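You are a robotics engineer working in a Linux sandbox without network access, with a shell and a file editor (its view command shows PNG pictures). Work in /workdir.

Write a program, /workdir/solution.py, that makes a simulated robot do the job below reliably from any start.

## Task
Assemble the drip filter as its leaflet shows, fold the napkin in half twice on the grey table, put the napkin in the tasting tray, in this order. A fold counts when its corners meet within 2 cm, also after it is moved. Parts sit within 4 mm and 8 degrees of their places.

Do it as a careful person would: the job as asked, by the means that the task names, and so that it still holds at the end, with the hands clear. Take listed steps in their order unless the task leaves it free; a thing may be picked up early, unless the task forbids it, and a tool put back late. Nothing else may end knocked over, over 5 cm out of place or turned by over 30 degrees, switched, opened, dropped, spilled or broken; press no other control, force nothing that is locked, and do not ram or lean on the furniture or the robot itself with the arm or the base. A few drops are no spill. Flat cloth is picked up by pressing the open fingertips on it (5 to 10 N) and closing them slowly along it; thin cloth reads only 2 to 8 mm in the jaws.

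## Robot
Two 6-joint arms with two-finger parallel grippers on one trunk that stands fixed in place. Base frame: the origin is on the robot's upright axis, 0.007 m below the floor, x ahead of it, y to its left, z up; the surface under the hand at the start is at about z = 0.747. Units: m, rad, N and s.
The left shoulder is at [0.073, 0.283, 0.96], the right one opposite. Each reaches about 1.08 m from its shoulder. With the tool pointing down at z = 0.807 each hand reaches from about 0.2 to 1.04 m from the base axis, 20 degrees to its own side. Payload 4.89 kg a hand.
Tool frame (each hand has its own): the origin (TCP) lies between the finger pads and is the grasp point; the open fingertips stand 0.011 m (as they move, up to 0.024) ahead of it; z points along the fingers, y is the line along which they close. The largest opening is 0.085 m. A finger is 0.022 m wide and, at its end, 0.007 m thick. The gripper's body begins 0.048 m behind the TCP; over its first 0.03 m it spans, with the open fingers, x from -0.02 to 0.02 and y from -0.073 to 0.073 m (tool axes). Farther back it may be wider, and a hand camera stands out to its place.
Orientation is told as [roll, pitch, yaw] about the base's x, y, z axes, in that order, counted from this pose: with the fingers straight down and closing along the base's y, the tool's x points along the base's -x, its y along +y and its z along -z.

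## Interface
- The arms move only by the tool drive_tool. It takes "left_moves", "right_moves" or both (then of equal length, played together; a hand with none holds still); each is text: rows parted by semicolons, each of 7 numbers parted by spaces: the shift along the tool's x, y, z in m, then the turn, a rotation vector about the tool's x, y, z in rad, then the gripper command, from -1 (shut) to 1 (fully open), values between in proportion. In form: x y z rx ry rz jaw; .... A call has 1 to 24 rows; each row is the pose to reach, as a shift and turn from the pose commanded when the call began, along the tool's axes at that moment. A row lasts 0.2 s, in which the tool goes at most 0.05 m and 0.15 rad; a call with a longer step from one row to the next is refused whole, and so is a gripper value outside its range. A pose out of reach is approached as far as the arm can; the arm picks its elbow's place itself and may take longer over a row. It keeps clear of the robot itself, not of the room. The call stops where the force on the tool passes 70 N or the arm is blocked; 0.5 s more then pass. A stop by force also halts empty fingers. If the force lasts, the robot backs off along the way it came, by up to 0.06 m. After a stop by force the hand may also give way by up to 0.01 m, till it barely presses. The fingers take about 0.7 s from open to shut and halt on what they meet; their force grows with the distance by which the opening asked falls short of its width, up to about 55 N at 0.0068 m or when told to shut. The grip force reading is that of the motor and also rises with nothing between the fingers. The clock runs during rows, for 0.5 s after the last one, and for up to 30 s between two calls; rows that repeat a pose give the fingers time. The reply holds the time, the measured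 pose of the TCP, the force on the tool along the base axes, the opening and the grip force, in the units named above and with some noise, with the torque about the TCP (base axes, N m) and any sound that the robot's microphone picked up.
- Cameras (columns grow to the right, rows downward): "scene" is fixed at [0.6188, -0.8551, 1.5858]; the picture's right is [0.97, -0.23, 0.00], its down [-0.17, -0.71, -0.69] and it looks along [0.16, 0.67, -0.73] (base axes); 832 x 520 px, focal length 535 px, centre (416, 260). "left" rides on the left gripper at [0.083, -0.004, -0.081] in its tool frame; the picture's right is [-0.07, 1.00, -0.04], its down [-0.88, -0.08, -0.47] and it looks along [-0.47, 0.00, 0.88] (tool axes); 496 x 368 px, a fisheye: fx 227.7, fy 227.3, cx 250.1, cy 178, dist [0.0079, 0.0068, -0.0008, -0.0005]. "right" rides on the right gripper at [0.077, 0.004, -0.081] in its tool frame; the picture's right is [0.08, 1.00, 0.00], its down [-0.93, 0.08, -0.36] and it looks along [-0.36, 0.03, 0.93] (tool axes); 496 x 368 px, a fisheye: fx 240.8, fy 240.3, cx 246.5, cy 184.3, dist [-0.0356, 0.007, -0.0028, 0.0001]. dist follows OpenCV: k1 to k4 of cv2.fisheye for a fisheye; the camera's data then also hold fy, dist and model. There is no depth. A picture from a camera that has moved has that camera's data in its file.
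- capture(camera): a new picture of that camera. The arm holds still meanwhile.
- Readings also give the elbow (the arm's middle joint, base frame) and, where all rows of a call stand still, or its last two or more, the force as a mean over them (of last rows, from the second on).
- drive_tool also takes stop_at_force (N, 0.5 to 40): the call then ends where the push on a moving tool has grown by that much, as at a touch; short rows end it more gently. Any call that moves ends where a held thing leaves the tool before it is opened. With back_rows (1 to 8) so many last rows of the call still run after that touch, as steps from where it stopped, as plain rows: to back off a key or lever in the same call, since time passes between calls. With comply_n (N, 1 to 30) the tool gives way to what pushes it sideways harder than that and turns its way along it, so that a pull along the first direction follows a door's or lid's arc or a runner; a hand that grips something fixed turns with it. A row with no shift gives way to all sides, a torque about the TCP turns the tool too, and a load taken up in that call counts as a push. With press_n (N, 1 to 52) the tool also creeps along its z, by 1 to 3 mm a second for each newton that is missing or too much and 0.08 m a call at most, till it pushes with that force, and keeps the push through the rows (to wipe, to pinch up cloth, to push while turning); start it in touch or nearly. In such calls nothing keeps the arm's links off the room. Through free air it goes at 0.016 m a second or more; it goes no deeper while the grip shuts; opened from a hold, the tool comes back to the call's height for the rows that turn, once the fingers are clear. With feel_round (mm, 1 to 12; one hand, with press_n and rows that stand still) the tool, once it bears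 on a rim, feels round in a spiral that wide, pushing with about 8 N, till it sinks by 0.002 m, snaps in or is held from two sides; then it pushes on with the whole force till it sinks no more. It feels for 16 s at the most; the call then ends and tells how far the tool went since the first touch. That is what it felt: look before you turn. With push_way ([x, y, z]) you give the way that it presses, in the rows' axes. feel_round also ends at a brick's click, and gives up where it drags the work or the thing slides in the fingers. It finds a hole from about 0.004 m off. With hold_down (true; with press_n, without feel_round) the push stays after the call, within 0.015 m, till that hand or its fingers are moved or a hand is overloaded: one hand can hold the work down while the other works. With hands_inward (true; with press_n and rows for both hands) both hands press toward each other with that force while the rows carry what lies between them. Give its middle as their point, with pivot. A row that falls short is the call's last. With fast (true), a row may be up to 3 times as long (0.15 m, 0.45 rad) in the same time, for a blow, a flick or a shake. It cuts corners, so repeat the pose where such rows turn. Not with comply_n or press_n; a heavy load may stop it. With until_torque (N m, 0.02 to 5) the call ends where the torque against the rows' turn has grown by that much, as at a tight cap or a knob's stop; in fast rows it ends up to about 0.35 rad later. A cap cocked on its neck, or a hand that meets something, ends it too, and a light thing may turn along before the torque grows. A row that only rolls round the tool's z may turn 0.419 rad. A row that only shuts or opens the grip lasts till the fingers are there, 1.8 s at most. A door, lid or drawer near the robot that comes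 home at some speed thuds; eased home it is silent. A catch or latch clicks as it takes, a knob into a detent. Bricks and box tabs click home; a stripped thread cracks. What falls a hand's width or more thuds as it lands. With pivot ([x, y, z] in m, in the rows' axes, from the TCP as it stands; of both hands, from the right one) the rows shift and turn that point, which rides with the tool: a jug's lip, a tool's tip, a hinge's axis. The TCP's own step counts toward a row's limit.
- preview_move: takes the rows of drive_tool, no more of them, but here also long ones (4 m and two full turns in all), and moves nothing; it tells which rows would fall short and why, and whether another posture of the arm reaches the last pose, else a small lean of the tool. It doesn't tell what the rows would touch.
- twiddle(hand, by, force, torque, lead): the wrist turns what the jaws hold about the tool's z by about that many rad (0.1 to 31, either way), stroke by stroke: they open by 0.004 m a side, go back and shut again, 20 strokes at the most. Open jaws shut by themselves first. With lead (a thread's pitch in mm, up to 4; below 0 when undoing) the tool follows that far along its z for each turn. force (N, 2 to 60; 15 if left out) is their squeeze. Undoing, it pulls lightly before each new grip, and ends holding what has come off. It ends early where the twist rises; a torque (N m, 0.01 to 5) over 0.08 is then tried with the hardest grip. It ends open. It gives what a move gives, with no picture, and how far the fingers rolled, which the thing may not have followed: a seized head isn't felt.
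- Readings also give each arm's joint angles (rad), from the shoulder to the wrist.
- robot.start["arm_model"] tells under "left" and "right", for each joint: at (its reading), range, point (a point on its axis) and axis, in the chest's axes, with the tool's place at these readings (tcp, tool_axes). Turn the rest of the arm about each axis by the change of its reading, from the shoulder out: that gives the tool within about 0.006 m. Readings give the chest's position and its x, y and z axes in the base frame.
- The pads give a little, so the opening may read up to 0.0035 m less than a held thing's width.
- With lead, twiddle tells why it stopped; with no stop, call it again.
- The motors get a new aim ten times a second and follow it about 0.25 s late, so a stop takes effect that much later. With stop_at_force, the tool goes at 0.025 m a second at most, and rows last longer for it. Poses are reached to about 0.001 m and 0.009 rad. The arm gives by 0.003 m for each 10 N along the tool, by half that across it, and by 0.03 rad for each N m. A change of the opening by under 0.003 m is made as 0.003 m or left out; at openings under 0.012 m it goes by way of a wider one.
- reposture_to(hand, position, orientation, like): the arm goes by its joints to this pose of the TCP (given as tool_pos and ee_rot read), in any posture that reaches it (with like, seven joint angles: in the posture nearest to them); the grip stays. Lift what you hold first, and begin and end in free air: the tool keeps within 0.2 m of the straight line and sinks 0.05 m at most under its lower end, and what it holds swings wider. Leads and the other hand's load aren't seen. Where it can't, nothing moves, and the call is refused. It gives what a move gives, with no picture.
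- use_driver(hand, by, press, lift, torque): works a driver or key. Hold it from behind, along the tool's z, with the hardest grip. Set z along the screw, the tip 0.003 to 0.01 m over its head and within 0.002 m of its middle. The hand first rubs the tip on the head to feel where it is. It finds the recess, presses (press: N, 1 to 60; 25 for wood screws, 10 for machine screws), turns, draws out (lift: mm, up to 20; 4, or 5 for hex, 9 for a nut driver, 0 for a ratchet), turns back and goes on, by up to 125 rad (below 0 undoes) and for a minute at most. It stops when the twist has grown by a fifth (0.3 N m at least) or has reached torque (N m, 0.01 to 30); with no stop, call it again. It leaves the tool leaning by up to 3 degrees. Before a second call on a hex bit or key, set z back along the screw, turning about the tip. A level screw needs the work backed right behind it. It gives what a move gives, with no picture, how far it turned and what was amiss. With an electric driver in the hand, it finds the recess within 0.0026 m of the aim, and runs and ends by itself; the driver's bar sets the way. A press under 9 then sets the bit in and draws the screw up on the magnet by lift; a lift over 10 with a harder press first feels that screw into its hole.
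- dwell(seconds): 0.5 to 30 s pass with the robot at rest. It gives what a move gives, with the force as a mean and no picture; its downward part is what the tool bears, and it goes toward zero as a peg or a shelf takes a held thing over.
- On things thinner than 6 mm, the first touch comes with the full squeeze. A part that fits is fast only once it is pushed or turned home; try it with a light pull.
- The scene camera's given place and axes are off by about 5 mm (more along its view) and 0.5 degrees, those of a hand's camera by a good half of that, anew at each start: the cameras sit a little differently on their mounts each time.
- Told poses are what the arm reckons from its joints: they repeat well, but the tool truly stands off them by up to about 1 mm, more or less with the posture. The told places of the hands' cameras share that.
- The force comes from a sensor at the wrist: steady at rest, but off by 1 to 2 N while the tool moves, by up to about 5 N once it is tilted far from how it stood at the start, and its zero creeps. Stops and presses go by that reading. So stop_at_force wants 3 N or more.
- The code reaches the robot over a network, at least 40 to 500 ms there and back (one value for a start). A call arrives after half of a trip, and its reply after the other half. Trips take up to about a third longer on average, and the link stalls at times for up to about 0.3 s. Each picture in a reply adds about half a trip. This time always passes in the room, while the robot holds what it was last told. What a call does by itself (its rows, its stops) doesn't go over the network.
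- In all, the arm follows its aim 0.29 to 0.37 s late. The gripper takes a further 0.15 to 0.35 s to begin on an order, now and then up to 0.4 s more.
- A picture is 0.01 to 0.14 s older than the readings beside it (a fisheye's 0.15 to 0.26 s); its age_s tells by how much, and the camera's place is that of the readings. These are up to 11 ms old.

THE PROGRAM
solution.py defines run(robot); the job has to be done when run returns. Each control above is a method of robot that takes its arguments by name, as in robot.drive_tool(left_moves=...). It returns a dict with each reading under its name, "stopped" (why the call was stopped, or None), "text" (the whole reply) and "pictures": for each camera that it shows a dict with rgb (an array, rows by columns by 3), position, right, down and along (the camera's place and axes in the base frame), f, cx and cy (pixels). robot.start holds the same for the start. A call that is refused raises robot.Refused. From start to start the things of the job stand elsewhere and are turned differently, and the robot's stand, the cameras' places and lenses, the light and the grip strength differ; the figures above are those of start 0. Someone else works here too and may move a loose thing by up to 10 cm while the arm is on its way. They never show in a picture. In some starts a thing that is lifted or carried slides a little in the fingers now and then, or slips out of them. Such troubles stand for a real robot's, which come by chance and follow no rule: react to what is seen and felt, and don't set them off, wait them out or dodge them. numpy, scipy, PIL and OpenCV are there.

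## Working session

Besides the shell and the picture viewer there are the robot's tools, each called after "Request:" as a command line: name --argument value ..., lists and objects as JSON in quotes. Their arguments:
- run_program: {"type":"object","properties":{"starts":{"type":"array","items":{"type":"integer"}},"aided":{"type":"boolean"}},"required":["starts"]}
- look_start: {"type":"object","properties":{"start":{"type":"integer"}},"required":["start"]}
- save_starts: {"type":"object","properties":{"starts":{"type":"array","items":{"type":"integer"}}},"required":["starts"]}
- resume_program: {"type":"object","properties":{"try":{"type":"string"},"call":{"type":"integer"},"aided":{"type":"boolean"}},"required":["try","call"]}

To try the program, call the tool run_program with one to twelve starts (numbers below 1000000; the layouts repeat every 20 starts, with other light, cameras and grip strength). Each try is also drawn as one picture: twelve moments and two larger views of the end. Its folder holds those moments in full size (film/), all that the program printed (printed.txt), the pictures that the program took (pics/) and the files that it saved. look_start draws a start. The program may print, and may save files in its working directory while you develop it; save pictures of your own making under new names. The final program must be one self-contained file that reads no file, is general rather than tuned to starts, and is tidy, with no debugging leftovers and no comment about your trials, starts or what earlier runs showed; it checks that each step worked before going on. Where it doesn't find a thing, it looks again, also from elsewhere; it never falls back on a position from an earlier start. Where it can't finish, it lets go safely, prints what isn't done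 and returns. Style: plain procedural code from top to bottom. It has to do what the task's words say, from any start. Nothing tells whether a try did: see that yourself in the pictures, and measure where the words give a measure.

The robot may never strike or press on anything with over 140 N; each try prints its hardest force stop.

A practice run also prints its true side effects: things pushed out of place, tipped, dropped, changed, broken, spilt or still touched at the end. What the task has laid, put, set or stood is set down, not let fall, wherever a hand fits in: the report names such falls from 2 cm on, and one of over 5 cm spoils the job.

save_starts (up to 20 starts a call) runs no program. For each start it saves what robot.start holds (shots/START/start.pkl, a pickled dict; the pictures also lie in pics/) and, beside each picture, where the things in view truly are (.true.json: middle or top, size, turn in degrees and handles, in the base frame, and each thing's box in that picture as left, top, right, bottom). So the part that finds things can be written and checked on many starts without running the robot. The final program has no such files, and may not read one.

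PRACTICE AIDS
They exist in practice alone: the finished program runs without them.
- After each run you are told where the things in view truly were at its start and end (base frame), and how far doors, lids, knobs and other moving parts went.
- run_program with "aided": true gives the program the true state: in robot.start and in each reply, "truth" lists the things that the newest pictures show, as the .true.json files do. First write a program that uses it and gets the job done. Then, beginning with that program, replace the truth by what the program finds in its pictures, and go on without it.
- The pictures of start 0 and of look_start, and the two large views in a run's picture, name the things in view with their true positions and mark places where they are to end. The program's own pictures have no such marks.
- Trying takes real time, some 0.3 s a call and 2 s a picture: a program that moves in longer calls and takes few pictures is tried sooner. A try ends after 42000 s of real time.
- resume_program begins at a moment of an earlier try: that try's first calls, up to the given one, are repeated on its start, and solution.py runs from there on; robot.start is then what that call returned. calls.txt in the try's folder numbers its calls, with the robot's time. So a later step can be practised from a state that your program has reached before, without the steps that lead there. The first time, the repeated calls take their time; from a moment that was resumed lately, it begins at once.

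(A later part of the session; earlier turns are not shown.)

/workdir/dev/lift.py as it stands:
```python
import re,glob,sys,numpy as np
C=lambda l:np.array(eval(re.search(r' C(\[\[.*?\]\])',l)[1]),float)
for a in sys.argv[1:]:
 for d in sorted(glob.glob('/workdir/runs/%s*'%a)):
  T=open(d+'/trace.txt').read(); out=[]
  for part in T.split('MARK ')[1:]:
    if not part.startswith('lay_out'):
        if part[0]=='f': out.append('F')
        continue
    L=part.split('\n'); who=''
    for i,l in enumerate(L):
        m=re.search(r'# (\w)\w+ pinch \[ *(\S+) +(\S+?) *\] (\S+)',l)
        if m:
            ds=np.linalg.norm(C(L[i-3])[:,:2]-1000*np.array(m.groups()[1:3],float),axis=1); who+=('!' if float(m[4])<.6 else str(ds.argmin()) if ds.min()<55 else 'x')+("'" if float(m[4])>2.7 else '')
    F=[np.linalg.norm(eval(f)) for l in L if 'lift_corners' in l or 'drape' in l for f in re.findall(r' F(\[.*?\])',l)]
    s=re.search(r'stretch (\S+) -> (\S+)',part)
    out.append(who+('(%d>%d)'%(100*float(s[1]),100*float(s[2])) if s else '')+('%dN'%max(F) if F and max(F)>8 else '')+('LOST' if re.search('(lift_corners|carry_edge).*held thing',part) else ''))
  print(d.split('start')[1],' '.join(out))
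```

Request:
run_program --starts '[100,101,102,103,104,105,106,107,108,109,110,111]' --aided true

```text
start 100: the program ran to its end; ended at 1600 s after 642 calls; force stops 0; side effects: none; picture: runs/044_start100/film.png
truly, at the start (base frame, m): coaster middle [0.932, 0.118, 0.753], turned -28.0 degrees; tasting glass middle [0.859, 0.391, 0.785], turned -75.0 degrees; filter plate middle [0.64, 0.238, 0.755], turned 139.0 degrees; filter cup middle [0.915, 0.199, 0.771], turned -176.0 degrees; filter press middle [0.691, 0.343, 0.766], turned 3.0 degrees; filter lid middle [0.594, 0.333, 0.76], turned 37.0 degrees; napkin middle [0.814, -0.052, 0.763], its own corners [[0.787, -0.008, 0.748], [0.835, 0.043, 0.764], [0.899, -0.027, 0.749], [0.724, -0.156, 0.748]], 31% lying open; grey table top [0.942, 0.0, 0.747], turned -78.0 degrees; tasting tray top [0.867, -0.36, 0.752], turned -78.0 degrees; tasting tray middle [0.867, -0.36, 0.762], turned -78.0 degrees; tower lid middle [0.572, 0.465, 0.761], turned -71.0 degrees
truly, at the end (base frame, m): coaster middle [0.798, 0.374, 0.753], turned 11.0 degrees; tasting glass middle [0.798, 0.373, 0.79], turned -77.0 degrees; filter plate middle [0.799, 0.374, 0.83], turned 152.0 degrees; filter cup middle [0.799, 0.373, 0.854], turned -166.0 degrees; filter lid middle [0.799, 0.374, 0.886], turned 42.0 degrees; napkin middle [0.867, -0.367, 0.756], its own corners [[0.801, -0.455, 0.753], [0.804, -0.453, 0.755], [0.801, -0.451, 0.759], [0.803, -0.455, 0.764]], 26% lying open; grey table top [0.942, 0.0, 0.747], turned -78.0 degrees; tasting tray top [0.867, -0.36, 0.752], turned -78.0 degrees; tower lid middle [0.572, 0.465, 0.761], turned -71.0 degrees; water vessel middle [0.606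, 0.595, 0.787], turned -111.0 degrees; tower pillar middle [0.589, 0.68, 0.778], turned -99.0 degrees; drip spreader middle [0.684, 0.545, 0.756], turned -84.0 degrees; knurled dome nut middle [0.542, 0.711, 0.758], turned -55.0 degrees; ceramic filter middle [0.678, 0.619, 0.786], turned -95.0 degrees; knurled dome nut middle [0.466, 0.765, 0.758], turned -67.0 degrees; tower pillar middle [0.57, 0.78, 0.778], turned -77.0 degrees

start 101: the program ran to its end; ended at 3363 s after 1140 calls; force stops 0; side effects: none; picture: runs/044_start101/film.png
truly, at the start (base frame, m): coaster middle [0.883, -0.217, 0.745], turned 8.0 degrees; tasting glass middle [0.803, 0.074, 0.78], turned 91.0 degrees; filter plate middle [0.649, -0.033, 0.747], turned 79.0 degrees; filter cup middle [0.793, -0.008, 0.765], turned 93.0 degrees; filter press middle [1.009, -0.011, 0.759], turned 173.0 degrees; filter lid middle [0.739, -0.179, 0.753], turned 1.0 degrees; napkin middle [0.768, -0.386, 0.752], its own corners [[0.743, -0.342, 0.738], [0.806, -0.292, 0.746], [0.874, -0.362, 0.738], [0.673, -0.476, 0.738]], 33% lying open; grey table top [0.897, -0.352, 0.738], turned -99.0 degrees; tasting tray top [0.75, -0.667, 0.742], turned -92.0 degrees; tasting tray middle [0.75, -0.667, 0.751], turned -92.0 degrees; tower lid middle [0.715, 0.188, 0.752], turned -91.0 degrees
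truly, at the end (base frame, m): coaster middle [0.851, 0.051, 0.745], turned 9.0 degrees; tasting glass middle [0.852, 0.051, 0.786], turned 103.0 degrees; filter plate middle [0.853, 0.051, 0.831], turned 93.0 degrees; filter cup middle [0.854, 0.05, 0.857], turned 99.0 degrees; filter lid middle [0.855, 0.05, 0.892], turned 19.0 degrees; napkin middle [0.746, -0.671, 0.749], its own corners [[0.658, -0.744, 0.745], [0.68, -0.753, 0.753], [0.661, -0.744, 0.746], [0.69, -0.744, 0.756]], 26% lying open; grey table top [0.897, -0.352, 0.738], turned -99.0 degrees; tasting tray top [0.75, -0.667, 0.743], turned -92.0 degrees; water vessel middle [0.734, 0.363, 0.778], turned -95.0 degrees; knurled dome nut middle [0.738, 0.49, 0.749], turned -96.0 degrees

start 102: the program ran to its end; ended at 3014 s after 1073 calls; force stops 0; side effects: none; picture: runs/044_start102/film.png
truly, at the start (base frame, m): coaster middle [0.728, 0.262, 0.757], turned 108.0 degrees; tasting glass middle [0.911, 0.255, 0.79], turned 14.0 degrees; filter plate middle [0.698, 0.031, 0.759], turned -64.0 degrees; filter cup middle [0.795, -0.025, 0.776], turned 76.0 degrees; filter press middle [0.748, 0.126, 0.771], turned 48.0 degrees; filter lid middle [0.919, 0.13, 0.764], turned -104.0 degrees; napkin middle [0.893, -0.13, 0.769], its own corners [[0.887, -0.081, 0.75], [0.928, -0.029, 0.762], [0.98, -0.127, 0.75], [0.771, -0.206, 0.75]], 25% lying open; grey table top [1.002, -0.096, 0.75], turned -82.0 degrees; tasting tray top [0.925, -0.434, 0.755], turned -84.0 degrees; tasting tray middle [0.925, -0.434, 0.763], turned -84.0 degrees; tower lid middle [0.699, 0.409, 0.764], turned -33.0 degrees
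truly, at the end (base frame, m): coaster middle [0.887, 0.301, 0.757], turned 114.0 degrees; tasting glass middle [0.887, 0.302, 0.797], turned 16.0 degrees; filter plate middle [0.886, 0.303, 0.84], turned -42.0 degrees; filter cup middle [0.887, 0.304, 0.865], turned 99.0 degrees; filter lid middle [0.887, 0.303, 0.9], turned -93.0 degrees; napkin middle [0.848, -0.045, 0.751], its own corners [[1.043, -0.172, 0.75], [0.752, -0.216, 0.752], [0.673, 0.058, 0.75], [0.96, 0.139, 0.761]], 92% lying open; grey table top [1.002, -0.096, 0.75], turned -82.0 degrees; tasting tray top [0.925, -0.434, 0.755], turned -84.0 degrees; drip filter leaflet middle [1.191, 0.07, 0.883], turned -88.0 degrees; coffee cylinder middle [0.829, 0.41, 0.776], turned -52.0 degrees; tower lid middle [0.699, 0.409, 0.764], turned -33.0 degrees; drip spreader middle [0.778, 0.475, 0.758], turned -97.0 degrees; drip flask middle [0.899, 0.54, 0.784], turned -136.0 degrees
Giving up: the left arm was held up: None
Giving up: the left arm was held up: None

start 103: the program ran to its end; ended at 915 s after 417 calls; force stops 0; side effects: none; picture: runs/044_start103/film.png
truly, at the start (base frame, m): coaster middle [0.883, 0.086, 0.748], turned -163.0 degrees; tasting glass middle [0.853, 0.232, 0.779], turned -3.0 degrees; filter plate middle [0.986, 0.185, 0.75], turned -174.0 degrees; filter cup middle [0.73, 0.169, 0.766], turned -64.0 degrees; filter press middle [0.776, 0.036, 0.761], turned -130.0 degrees; filter lid middle [0.769, -0.132, 0.756], turned -111.0 degrees; napkin middle [0.81, -0.24, 0.758], its own corners [[0.785, -0.194, 0.743], [0.858, -0.15, 0.743], [0.889, -0.272, 0.743], [0.711, -0.328, 0.743]], 34% lying open; grey table top [0.971, -0.197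, 0.742], turned -88.0 degrees; tasting tray top [0.793, -0.54, 0.747], turned -94.0 degrees; tower lid middle [0.669, 0.311, 0.756], turned -65.0 degrees; water vessel middle [0.687, 0.447, 0.779], turned -95.0 degrees; drip spreader middle [0.807, 0.381, 0.752], turned -130.0 degrees; tower pillar middle [0.744, 0.493, 0.774], turned -62.0 degrees; tasting tray middle [0.793, -0.54, 0.756], turned -94.0 degrees; ceramic filter middle [0.833, 0.458, 0.78], turned -34.0 degrees; knurled dome nut middle [0.684, 0.551, 0.753], turned -62.0 degrees
truly, at the end (base frame, m): coaster middle [0.867, 0.21, 0.748], turned 170.0 degrees; tasting glass middle [0.867, 0.209, 0.785], turned -1.0 degrees; filter plate middle [0.868, 0.209, 0.825], turned -95.0 degrees; filter cup middle [0.869, 0.209, 0.848], turned -58.0 degrees; filter lid middle [0.87, 0.209, 0.879], turned -88.0 degrees; napkin middle [0.791, -0.546, 0.751], its own corners [[0.705, -0.616, 0.75], [0.701, -0.612, 0.753], [0.704, -0.616, 0.751], [0.705, -0.613, 0.75]], 26% lying open; grey table top [0.971, -0.197, 0.742], turned -88.0 degrees; tasting tray top [0.793, -0.54, 0.747], turned -94.0 degrees; water vessel middle [0.687, 0.447, 0.779], turned -95.0 degrees; knurled dome nut middle [0.637, 0.618, 0.753], turned -96.0 degrees; knurled dome nut middle [0.684, 0.551, 0.753], turned -62.0 degrees; tower pillar middle [0.7, 0.602, 0.774], turned -45.0 degrees; tower pillar middle [0.744, 0.493, 0.774], turned -62.0 degrees; tower lid middle [0.669, 0.311, 0.756], turned -65.0 degrees; tower pillar middle [0.75, 0.655, 0.774], turned -61.0 degrees

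start 104: the program ran to its end; ended at 1329 s after 563 calls; force stops 0; side effects: none; picture: runs/044_start104/film.png
truly, at the start (base frame, m): coaster middle [0.909, -0.213, 0.749], turned -79.0 degrees; tasting glass middle [1.021, -0.125, 0.781], turned 57.0 degrees; filter plate middle [0.751, -0.133, 0.751], turned -101.0 degrees; filter cup middle [0.903, 0.063, 0.767], turned 7.0 degrees; filter press middle [0.771, 0.125, 0.762], turned 25.0 degrees; filter lid middle [0.734, -0.001, 0.757], turned -128.0 degrees; napkin middle [0.801, -0.357, 0.76], its own corners [[0.788, -0.31, 0.743], [0.811, -0.284, 0.772], [0.919, -0.417, 0.743], [0.699, -0.447, 0.745]], 32% lying open; grey table top [0.918, -0.332, 0.743], turned -99.0 degrees; tasting tray top [0.655, -0.633, 0.748], turned -92.0 degrees; tasting tray middle [0.655, -0.633, 0.758], turned -92.0 degrees; tower lid middle [0.721, 0.298, 0.757], turned -144.0 degrees
truly, at the end (base frame, m): coaster middle [0.859, 0.078, 0.749], turned -68.0 degrees; tasting glass middle [0.859, 0.078, 0.787], turned 86.0 degrees; filter plate middle [0.86, 0.077, 0.828], turned -85.0 degrees; filter cup middle [0.86, 0.076, 0.852], turned 5.0 degrees; filter lid middle [0.86, 0.076, 0.885], turned -121.0 degrees; napkin middle [0.654, -0.639, 0.752], its own corners [[0.57, -0.712, 0.752], [0.567, -0.707, 0.752], [0.568, -0.713, 0.749], [0.577, -0.71, 0.759]], 26% lying open; grey table top [0.918, -0.332, 0.743], turned -99.0 degrees; tasting tray top [0.655, -0.633, 0.748], turned -92.0 degrees; tasting tray middle [0.655, -0.633, 0.758], turned -92.0 degrees; water vessel middle [0.754, 0.376, 0.781], turned -96.0 degrees; knurled dome nut middle [0.755, 0.493, 0.754], turned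 -105.0 degrees; tower lid middle [0.721, 0.298, 0.757], turned -144.0 degrees

start 105: the program ran to its end; ended at 1089 s after 430 calls; force stops 0; side effects: none; picture: runs/044_start105/film.png
truly, at the start (base frame, m): coaster middle [0.602, 0.319, 0.756], turned 114.0 degrees; tasting glass middle [0.69, 0.415, 0.79], turned 128.0 degrees; filter plate middle [0.683, 0.179, 0.758], turned 26.0 degrees; filter cup middle [0.768, 0.418, 0.775], turned -101.0 degrees; filter press middle [0.568, 0.4, 0.77], turned -44.0 degrees; filter lid middle [0.804, 0.26, 0.764], turned -121.0 degrees; napkin middle [0.875, 0.005, 0.767], its own corners [[0.826, 0.039, 0.75], [0.861, 0.069, 0.797], [0.982, 0.086, 0.75], [0.85, -0.127, 0.75]], 31% lying open; grey table top [0.93, 0.061, 0.749], turned -80.0 degrees; tasting tray top [0.871, -0.288, 0.754], turned -82.0 degrees; tower lid middle [0.576, 0.548, 0.763], turned -50.0 degrees; tasting tray middle [0.871, -0.288, 0.764], turned -82.0 degrees; water vessel middle [0.613, 0.655, 0.786], turned -80.0 degrees; drip spreader middle [0.684, 0.62, 0.758], turned -130.0 degrees
truly, at the end (base frame, m): coaster middle [0.801, 0.439, 0.756], turned 96.0 degrees; tasting glass middle [0.802, 0.439, 0.796], turned 130.0 degrees; filter plate middle [0.802, 0.438, 0.839], turned -155.0 degrees; filter cup middle [0.803, 0.439, 0.865], turned -89.0 degrees; filter lid middle [0.803, 0.439, 0.899], turned -103.0 degrees; napkin middle [0.87, -0.295, 0.761], its own corners [[0.801, -0.38, 0.755], [0.801, -0.38, 0.767], [0.802, -0.383, 0.767], [0.801, -0.378, 0.755]], 26% lying open; grey table top [0.93, 0.061, 0.749], turned -80.0 degrees; tasting tray top [0.871, -0.288, 0.754], turned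 -82.0 degrees; tower lid middle [0.576, 0.548, 0.763], turned -50.0 degrees; water vessel middle [0.613, 0.655, 0.786], turned -80.0 degrees; knurled dome nut middle [0.495, 0.702, 0.76], turned -25.0 degrees; tower pillar middle [0.538, 0.748, 0.779], turned -68.0 degrees; drip spreader middle [0.684, 0.62, 0.758], turned -130.0 degrees; ceramic filter middle [0.688, 0.697, 0.787], turned -41.0 degrees; lot block middle [0.509, -0.796, 0.769], turned -170.0 degrees

start 106: the program ran to its end; ended at 1961 s after 745 calls; force stops 0; side effects: none; picture: runs/044_start106/film.png
truly, at the start (base frame, m): coaster middle [0.782, 0.327, 0.751], turned -177.0 degrees; tasting glass middle [0.908, 0.209, 0.784], turned 79.0 degrees; filter plate middle [0.766, 0.131, 0.753], turned 86.0 degrees; filter cup middle [0.629, 0.361, 0.77], turned -162.0 degrees; filter press middle [0.883, 0.437, 0.764], turned -171.0 degrees; filter lid middle [0.694, 0.242, 0.758], turned -132.0 degrees; napkin middle [0.807, -0.05, 0.758], its own corners [[0.76, -0.012, 0.745], [0.808, 0.048, 0.759], [0.969, -0.019, 0.745], [0.735, -0.173, 0.745]], 39% lying open; grey table top [0.924, 0.029, 0.744], turned -80.0 degrees; tasting tray top [0.833, -0.341, 0.749], turned -91.0 degrees; drip spreader middle [0.686, 0.577, 0.753], turned -133.0 degrees; tower lid middle [0.555, 0.589, 0.758], turned -23.0 degrees; water vessel middle [0.631, 0.637, 0.781], turned -90.0 degrees; tasting tray middle [0.833, -0.341, 0.758], turned -91.0 degrees; coffee cylinder middle [0.822, 0.571, 0.771], turned -113.0 degrees; ceramic filter middle [0.713, 0.67, 0.78], turned -69.0 degrees; drip flask middle [0.798, 0.679, 0.777], turned -23.0 degrees
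truly, at the end (base frame, m): coaster middle [0.758, 0.41, 0.751], turned 167.0 degrees; tasting glass middle [0.758, 0.41, 0.79], turned 92.0 degrees; filter plate middle [0.758, 0.411, 0.833], turned 107.0 degrees; filter cup middle [0.757, 0.411, 0.858], turned -158.0 degrees; filter lid middle [0.757, 0.411, 0.891], turned -117.0 degrees; napkin middle [0.83, -0.35, 0.752], its own corners [[0.753, -0.427, 0.756], [0.747, -0.423, 0.75], [0.752, -0.42, 0.751], [0.745, -0.423, 0.749]], 26% lying open; grey table top [0.924, 0.029, 0.744], turned -80.0 degrees; tasting tray top [0.83, -0.343, 0.749], turned -89.0 degrees; tower lid middle [0.555, 0.589, 0.758], turned -23.0 degrees; water vessel middle [0.631, 0.637, 0.781], turned -90.0 degrees; knurled dome nut middle [0.494, 0.683, 0.755], turned -33.0 degrees; drip spreader middle [0.686, 0.577, 0.753], turned -133.0 degrees; tower pillar middle [0.555, 0.733, 0.773], turned -80.0 degrees; tower pillar middle [0.612, 0.73, 0.773], turned -53.0 degrees; ceramic filter middle [0.713, 0.67, 0.78], turned -69.0 degrees; knurled dome nut middle [0.486, 0.796, 0.755], turned -33.0 degrees

start 107: the program ran to its end; ended at 1249 s after 546 calls; force stops 0; side effects: none; picture: runs/044_start107/film.png
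truly, at the start (base frame, m): coaster middle [0.887, 0.069, 0.749], turned -96.0 degrees; tasting glass middle [0.992, 0.064, 0.782], turned -115.0 degrees; filter plate middle [0.845, -0.058, 0.751], turned -69.0 degrees; filter cup middle [0.641, -0.002, 0.768], turned -54.0 degrees; filter press middle [0.789, 0.075, 0.763], turned -126.0 degrees; filter lid middle [0.67, 0.193, 0.757], turned -100.0 degrees; napkin middle [0.755, -0.27, 0.757], its own corners [[0.724, -0.227, 0.744], [0.793, -0.176, 0.744], [0.845, -0.302, 0.749], [0.653, -0.339, 0.744]], 35% lying open; grey table top [0.885, -0.265, 0.743], turned -100.0 degrees; tasting tray top [0.646, -0.56, 0.748], turned -99.0 degrees; tasting tray middle [0.646, -0.56, 0.756], turned -99.0 degrees
truly, at the end (base frame, m): coaster middle [0.883, 0.149, 0.749], turned -140.0 degrees; tasting glass middle [0.884, 0.149, 0.788], turned 11.0 degrees; filter plate middle [0.885, 0.149, 0.829], turned -56.0 degrees; filter cup middle [0.885, 0.148, 0.853], turned -36.0 degrees; filter lid middle [0.886, 0.149, 0.886], turned -96.0 degrees; napkin middle [0.647, -0.573, 0.753], its own corners [[0.549, -0.621, 0.748], [0.557, -0.627, 0.757], [0.551, -0.621, 0.757], [0.551, -0.618, 0.749]], 24% lying open; grey table top [0.885, -0.265, 0.743], turned -100.0 degrees; tasting tray top [0.646, -0.56, 0.748], turned -99.0 degrees; tasting tray middle [0.646, -0.56, 0.756], turned -99.0 degrees; water vessel middle [0.735, 0.454, 0.778], turned -80.0 degrees; knurled dome nut middle [0.774, 0.546, 0.754], turned -90.0 degrees

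start 108: the program ran to its end; ended at 2104 s after 718 calls; force stops 0; side effects: none; picture: runs/044_start108/film.png
truly, at the start (base frame, m): coaster middle [0.87, -0.084, 0.737], turned -170.0 degrees; tasting glass middle [0.897, 0.193, 0.771], turned 92.0 degrees; filter plate middle [0.758, 0.037, 0.739], turned 176.0 degrees; filter cup middle [0.624, -0.071, 0.757], turned -123.0 degrees; filter press middle [0.622, 0.122, 0.751], turned 31.0 degrees; filter lid middle [0.748, 0.16, 0.745], turned 164.0 degrees; napkin middle [0.846, -0.248, 0.745], its own corners [[0.805, -0.216, 0.731], [0.923, -0.154, 0.732], [0.969, -0.211, 0.744], [0.789, -0.362, 0.731]], 36% lying open; grey table top [0.915, -0.223, 0.731], turned -93.0 degrees; tasting tray top [0.747, -0.555, 0.736], turned -90.0 degrees; tasting tray middle [0.747, -0.555, 0.744], turned -90.0 degrees; tower lid middle [0.641, 0.378, 0.745], turned -107.0 degrees
truly, at the end (base frame, m): coaster middle [0.873, 0.175, 0.737], turned -51.0 degrees; tasting glass middle [0.874, 0.174, 0.778], turned 94.0 degrees; filter plate middle [0.874, 0.176, 0.821], turned -176.0 degrees; filter cup middle [0.873, 0.176, 0.846], turned -99.0 degrees; filter lid middle [0.873, 0.176, 0.881], turned 168.0 degrees; napkin middle [0.751, -0.563, 0.741], its own corners [[0.662, -0.631, 0.736], [0.663, -0.628, 0.737], [0.664, -0.63, 0.737], [0.666, -0.629, 0.74]], 24% lying open; grey table top [0.915, -0.223, 0.731], turned -93.0 degrees; tasting tray top [0.747, -0.555, 0.736], turned -90.0 degrees; knurled dome nut middle [0.647, 0.496, 0.742], turned -120.0 degrees; water vessel middle [0.701, 0.45, 0.767], turned -76.0 degrees; tower lid middle [0.641, 0.378, 0.745], turned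 -107.0 degrees; tower pillar middle [0.704, 0.515, 0.762], turned -136.0 degrees; knurled dome nut middle [0.682, 0.63, 0.742], turned -83.0 degrees; tower pillar middle [0.75, 0.552, 0.762], turned -55.0 degrees; tasting tray middle [0.747, -0.555, 0.744], turned -90.0 degrees

start 109: the program ran to its end; ended at 1358 s after 554 calls; force stops 0; side effects: none; picture: runs/044_start109/film.png
truly, at the start (base frame, m): coaster middle [0.875, -0.255, 0.751], turned -77.0 degrees; tasting glass middle [0.711, -0.055, 0.786], turned -39.0 degrees; filter plate middle [0.736, 0.079, 0.753], turned 61.0 degrees; filter cup middle [1.019, -0.054, 0.771], turned 35.0 degrees; filter press middle [0.87, 0.056, 0.765], turned -28.0 degrees; filter lid middle [0.906, -0.072, 0.759], turned 73.0 degrees; napkin middle [0.789, -0.362, 0.762], its own corners [[0.765, -0.308, 0.745], [0.816, -0.262, 0.76], [0.824, -0.298, 0.767], [0.719, -0.485, 0.745]], 28% lying open; grey table top [0.893, -0.369, 0.744], turned -103.0 degrees; tasting tray top [0.673, -0.663, 0.749], turned -103.0 degrees; tasting tray middle [0.673, -0.663, 0.758], turned -103.0 degrees
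truly, at the end (base frame, m): coaster middle [0.853, 0.054, 0.751], turned -46.0 degrees; tasting glass middle [0.854, 0.055, 0.792], turned -27.0 degrees; filter plate middle [0.855, 0.055, 0.836], turned 62.0 degrees; filter cup middle [0.856, 0.056, 0.862], turned 50.0 degrees; filter lid middle [0.855, 0.056, 0.897], turned 82.0 degrees; napkin middle [0.668, -0.667, 0.753], its own corners [[0.568, -0.722, 0.756], [0.578, -0.721, 0.756], [0.573, -0.724, 0.749], [0.572, -0.726, 0.75]], 26% lying open; grey table top [0.893, -0.369, 0.744], turned -103.0 degrees; tasting tray top [0.673, -0.663, 0.749], turned -103.0 degrees; tasting tray middle [0.673, -0.663, 0.758], turned -103.0 degrees; knurled dome nut middle [0.786, 0.518, 0.755], turned -112.0 degrees; knurled dome nut middle [0.779, 0.402, 0.755], turned -162.0 degrees

start 110: the program ran to its end; ended at 1322 s after 584 calls; force stops 0; side effects: none; picture: runs/044_start110/film.png
truly, at the start (base frame, m): coaster middle [0.771, 0.063, 0.755], turned -40.0 degrees; tasting glass middle [0.64, 0.079, 0.789], turned -64.0 degrees; filter plate middle [0.96, -0.074, 0.757], turned -54.0 degrees; filter cup middle [0.844, 0.242, 0.774], turned 42.0 degrees; filter press middle [0.634, 0.21, 0.769], turned -128.0 degrees; filter lid middle [0.863, 0.057, 0.762], turned 76.0 degrees; napkin middle [0.824, -0.182, 0.765], its own corners [[0.791, -0.15, 0.748], [0.853, -0.09, 0.748], [0.942, -0.176, 0.748], [0.756, -0.311, 0.748]], 32% lying open; grey table top [0.914, -0.171, 0.748], turned -92.0 degrees; tasting tray top [0.752, -0.5, 0.753], turned -92.0 degrees; tower lid middle [0.71, 0.371, 0.762], turned -121.0 degrees; coffee cylinder middle [0.865, 0.368, 0.775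], turned -53.0 degrees; drip spreader middle [0.795, 0.416, 0.757], turned -55.0 degrees; tasting tray middle [0.752, -0.5, 0.761], turned -92.0 degrees; water vessel middle [0.71, 0.529, 0.783], turned -112.0 degrees; ceramic filter middle [0.828, 0.489, 0.783], turned -117.0 degrees
truly, at the end (base frame, m): coaster middle [0.868, 0.228, 0.755], turned -49.0 degrees; tasting glass middle [0.868, 0.227, 0.795], turned -76.0 degrees; filter plate middle [0.868, 0.228, 0.838], turned -69.0 degrees; filter cup middle [0.869, 0.228, 0.864], turned 41.0 degrees; filter lid middle [0.868, 0.227, 0.899], turned 88.0 degrees; napkin middle [0.751, -0.509, 0.755], its own corners [[0.659, -0.568, 0.753], [0.66, -0.573, 0.754], [0.659, -0.572, 0.754], [0.667, -0.577, 0.755]], 26% lying open; grey table top [0.914, -0.171, 0.748], turned -92.0 degrees; tasting tray top [0.752, -0.5, 0.753], turned -92.0 degrees; water vessel middle [0.71, 0.529, 0.783], turned -112.0 degrees; knurled dome nut middle [0.65, 0.682, 0.759], turned -88.0 degrees; tower lid middle [0.71, 0.371, 0.762], turned -121.0 degrees; knurled dome nut middle [0.71, 0.623, 0.759], turned -106.0 degrees; tasting tray middle [0.752, -0.5, 0.761], turned -92.0 degrees; tower pillar middle [0.697, 0.709, 0.779], turned -73.0 degrees; tower pillar middle [0.768, 0.597, 0.779], turned -37.0 degrees; tower pillar middle [0.745, 0.659, 0.779], turned -74.0 degrees

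start 111: the program ran to its end; ended at 1060 s after 494 calls; force stops 0; side effects: none; picture: runs/044_start111/film.png
truly, at the start (base frame, m): coaster middle [0.768, 0.064, 0.745], turned -161.0 degrees; tasting glass middle [0.99, 0.015, 0.779], turned 50.0 degrees; filter plate middle [0.74, 0.241, 0.748], turned -29.0 degrees; filter cup middle [0.689, 0.338, 0.765], turned 165.0 degrees; filter press middle [0.945, 0.262, 0.76], turned -156.0 degrees; filter lid middle [0.623, 0.19, 0.753], turned -141.0 degrees; napkin middle [0.804, -0.149, 0.755], its own corners [[0.773, -0.104, 0.739], [0.775, -0.063, 0.762], [0.919, -0.159, 0.739], [0.74, -0.248, 0.739]], 33% lying open; grey table top [0.955, -0.055, 0.739], turned -79.0 degrees; tasting tray top [0.863, -0.426, 0.744], turned -67.0 degrees; tower lid middle [0.564, 0.443, 0.753], turned -86.0 degrees; tasting tray middle [0.863, -0.426, 0.754], turned -67.0 degrees
truly, at the end (base frame, m): coaster middle [0.82, 0.337, 0.745], turned -176.0 degrees; tasting glass middle [0.821, 0.337, 0.786], turned 68.0 degrees; filter plate middle [0.822, 0.337, 0.829], turned -19.0 degrees; filter cup middle [0.822, 0.338, 0.855], turned -160.0 degrees; filter lid middle [0.822, 0.339, 0.889], turned -111.0 degrees; napkin middle [0.863, -0.433, 0.747], its own corners [[0.819, -0.537, 0.752], [0.822, -0.535, 0.752], [0.817, -0.536, 0.745], [0.819, -0.534, 0.746]], 26% lying open; grey table top [0.955, -0.055, 0.739], turned -79.0 degrees; tasting tray top [0.863, -0.426, 0.744], turned -67.0 degrees; tower lid middle [0.564, 0.443, 0.753], turned -86.0 degrees; water vessel middle [0.621, 0.543, 0.774], turned -102.0 degrees; drip spreader middle [0.708, 0.497, 0.748], turned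 -37.0 degrees; ceramic filter middle [0.724, 0.575, 0.777], turned -39.0 degrees; coffee cylinder middle [0.775, 0.444, 0.768], turned -81.0 degrees
```

```bash
cd /workdir && python3 dev/res.py 044 | sed 's/high\[\([^]]\{0,30\}\)[^]]*\]/high[\1]/' | cut -c1-260; python3 dev/lift.py 044; python3 dev/curl.py 044 | head -4
```

```text
100 1600s LLLLLLLLLLLLLFFT lost['lift_corners', 'carry_edge', 'carry_edge'] search0 miss0 high[0.2 0.6 0.2 0.4 0.7] cpu 71 | off 1 tilt 0 dz -1 -0 -0 0 0 1 | spread 11 tray [-1. -7.]
101 3363s LLLLLLLLLLLLLLLLFLLLLLLLLLLLFFFT lost[] search0 miss0 high[-0.2 0.6 -0.5 0.9 1.3] cpu 111 | off 1 tilt 0 dz 0 -0 1 1 2 1 | spread 34 tray [-3. -5.]
102 3014s LLLLLLLLLLLLLLLLLLLLLLLLLLLLLFL lost['lift_corners'] search0 miss0 high[0.3 -0.4 0.5 1.2 0.4] cpu 116 | off 1 tilt 0 dz -1 -0 -1 -1 -0 0 | spread 436 tray [-25. 396.] Giving up: the left arm was held up: None Giving up: the left arm was held up: None
103 915s LLLFFT lost['press'] search2 miss0 high[-0.1 0.3 0.4 0.4 0.5] cpu 40 | off 1 tilt 0 dz -0 0 1 0 1 0 | spread 6 tray [-2. -6.]
104 1329s LLLLLFFFT lost[] search4 miss0 high[-0.2 0.1 0.4 0.7 0.6] cpu 64 | off 1 tilt 0 dz -1 -1 -1 -0 1 -0 | spread 14 tray [-0. -6.]
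105 1088s LFFFFFT lost['plate'] search1 miss0 high[0.6 -0.1 20.6 20.7 24.0 20.8 0] cpu 27 | off 1 tilt 0 dz -1 -0 -1 0 0 0 | spread 13 tray [-2. -7.]
106 1961s LFFTLLLLLLLLLLLLLFFFT lost['lift_corners'] search0 miss0 high[0.0 0.0 0.5 0.7 0.6] cpu 67 | off 2 tilt 0 dz 0 -0 1 1 1 -0 | spread 11 tray [-1. -7.]
107 1249s LLLLLLLLFFT lost['lift_corners', 'lift_corners'] search1 miss0 high[2.2 2.2 1.9 2.3 2.4 2.3 2.2 2.] cpu 55 | off 2 tilt 0 dz -1 -0 0 -0 0 0 | spread 13 tray [  3. -13.]
108 2104s LLLLLLLLLLLLLLLLLFFT lost['lift_corners'] search1 miss0 high[0.2 -0.7 0.0 0.5 0.4] cpu 77 | off 2 tilt 0 dz -1 0 -0 -0 -0 0 | spread 6 tray [ 4. -8.]
109 1358s LLLLFFFFFT lost[] search0 miss0 high[-0.0 -0.1 0.3 0.3 0.2] cpu 34 | off 2 tilt 0 dz 0 0 1 1 1 0 | spread 10 tray [-4. -5.]
110 1322s LLLFFFT lost['glass', 'plate', 'plate', 'carry_edge'] search5 miss0 high[0.2 0.2 0.7 1.1 0.2] cpu 59 | off 2 tilt 0 dz 0 -0 -0 0 1 1 | spread 12 tray [-1. -9.]
111 1060s LFLFFFFT lost['plate', 'lid'] search2 miss0 high[-0.1 0.2 0.3 0.1 0.3] cpu 33 | off 1 tilt 0 dz -1 0 -0 1 -0 0 | spread 9 tray [-1. -7.]
100 x!3'(9>9) 1x(21>32) 03(23>24) 2!! 2!3(24>25) 1!xLOST !0'1(20>23) 2!1(20>21) 01(24>28)LOST 32'(22>32)LOST 2x(10>12) 01(26>39) 21(20>23) F F
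101 3 3 !32(18>19) !x!1(18>19) 20(20>37) 3 3 21(18>22) 1!! 1'!! 2'0(24>31) x0(15>19) 1'2(18>23) 10(22>25) 32(16>30) 01(25>25) F 01(24>25) 12(12>18) 3'0(13>24) 30(21>31) 20(17>18) 30(20>28) 3'0(24>26) !3!! 2 20 03(22>22) F F F
102 !31(18>30) 32(21>27) !1!2(18>26) 10(24>20) 23(21>21)25N !03(21>17)28N !2 23(22>23)8N 31(20>36) 2!! 2'1(19>20) !! 23(22>26) 23(23>23) !2'3(19>21) 30LOST 2 03(12>22) 3x 10(12>15) x0(9>11) 20(30>40) 32(21>27) 23(25>28) 03 1!0(12>14) 30(22>27) 0!3(23>23) 12(26>26) F 3!!
103 30(23>30) !32(10>10) 0!1(16>25) F F
104 !30'(14>16) 2x(15>19) 2!! 12(19>26) 2'3(24>26) F F F
105 !32(18>24) F F F F F
106 !32(20>26) F F !x'x38NLOST   1 !2' 2!0(22>37) 3x(24>24) 2!3(26>28) 2!1(26>27) 30(25>26) 1!0(25>26) !21(19>18) !30(23>26) F F F
107 !30(15>22) 20LOST x2(28>34) 23(10>13) !2!1(21>21) x'0(22>25) 03LOST 1x'(22>27) F F
108    x0(9>20) 2!1(19>19) 23(24>40)LOST 2 3'x(10>15) 2!! 2!! !0 12(14>24) !3!2(22>24) 30(26>27) 0!! 0!1(24>25) 21(25>28) F F
109 !x0(14>24) 2!3(19>27) 10(25>28) 2!3(15>20) F F F F F
110 x3(12>13)17N 1!3(18>38)LOST xx(27>32) F F F
111 30(15>27) F 30(26>28) F F F F
0 mean 10.0 [5, 8, 17]
1 mean 4.7 [0, 3, 11]
2 mean 7.4 [1, 3, 5, 14, 14]
3 mean 18.0 [18]
```

```bash
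cd /workdir && ls && ls src dev && diff -r dev/src_043 src
```

```text
__pycache__
build.sh
dev
pics
runs
shots
solution.py
src
start0
tmp
dev:
base0.py
cl.py
curl.py
data.py
e1.py
e10.py
e11.py
e12.py
e13.py
e14.py
e15.py
e2.py
e3.py
e4.py
e5.py
e6.py
e7.py
e8.py
e9.py
ed.py
f2.py
fc.py
fq.py
ft.sh
hc.py
lay.py
lift.py
lv.py
mock.py
mont.py
n.sh
nv.py
off.py
old_fold.py
old_fold2.py
p.sh
res.py
show.py
slides.py
snaps.py
src_035
src_036
src_037
src_040
src_041
src_042
src_043
src_044
stack.py
sum.sh
tail.py

src:
00_head.py
10_motion.py
20_vision.py
30_assembly.py
40_napkin.py
45_open.py
47_fold.py
50_main.py
diff -r dev/src_043/45_open.py src/45_open.py
56c56
<     soles = np.array([side * (PINCH / 2 + 0.008) * across + end * 0.011 * across[::-1] * (1, -1) for side in (1, -1) for end in (1, -1)])
---
>     soles = np.array([side * (PINCH / 2 + 0.008) * across + end * 0.008 * across[::-1] * (1, -1) for side in (1, -1) for end in (1, -1)])
68,69c68,72
<     """The best ways to pinch up a corner with the jaws about across this direction: cost, place and axes."""
<     yaw = bearing(max(corner["ways"], key=lambda way: way @ toward)) if corner["own"] > 0.5 else bearing(toward)
---
>     """The best ways to pinch up a corner with the jaws about across this direction: cost, place and axes.
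> 
>     A pinch leaves a crease, which curls the tip least if it runs along the corner's diagonal.
>     """
>     yaw = bearing(toward) + np.clip(wrap(bearing(corner["ways"].sum(0)) - bearing(toward)), -1, 1) * (corner["own"] > 0.25)
178a182
>     slack = np.clip(width - 0.18, 0.012, 0.07)
180,181c184,185
<         axes = between(hand, (*tool_pose(hand), 0), (*edge_poses(hold(width), goal)[hand][:2], 0), share)[1]
<         point = at(middle + share * (goal - middle), z) + turned((0, SIDE[hand] * width / 2, 0), turn * (1 - share))
---
>         axes = between(hand, (*tool_pose(hand), 0), (*edge_poses(hold(width - slack), goal)[hand][:2], 0), share)[1]
>         point = at(middle + share * (goal - middle), z) + turned((0, SIDE[hand] * (width - slack * min(0.5 + share, 1)) / 2, 0), turn * (1 - share))
184c188
<     if carry_edge(hold(width - 0.012), [(goal,)]):
---
>     if carry_edge(hold(width - slack), [(goal,)]):
195c199
<         for z in (0.03, 0.15) for hand, pose in edge_poses(hold, (x, LANE, z)).items())), 0.15)
---
>         for z in (0.015, 0.15) for hand, pose in edge_poses(hold, (x, LANE, z)).items())), 0.15)
```

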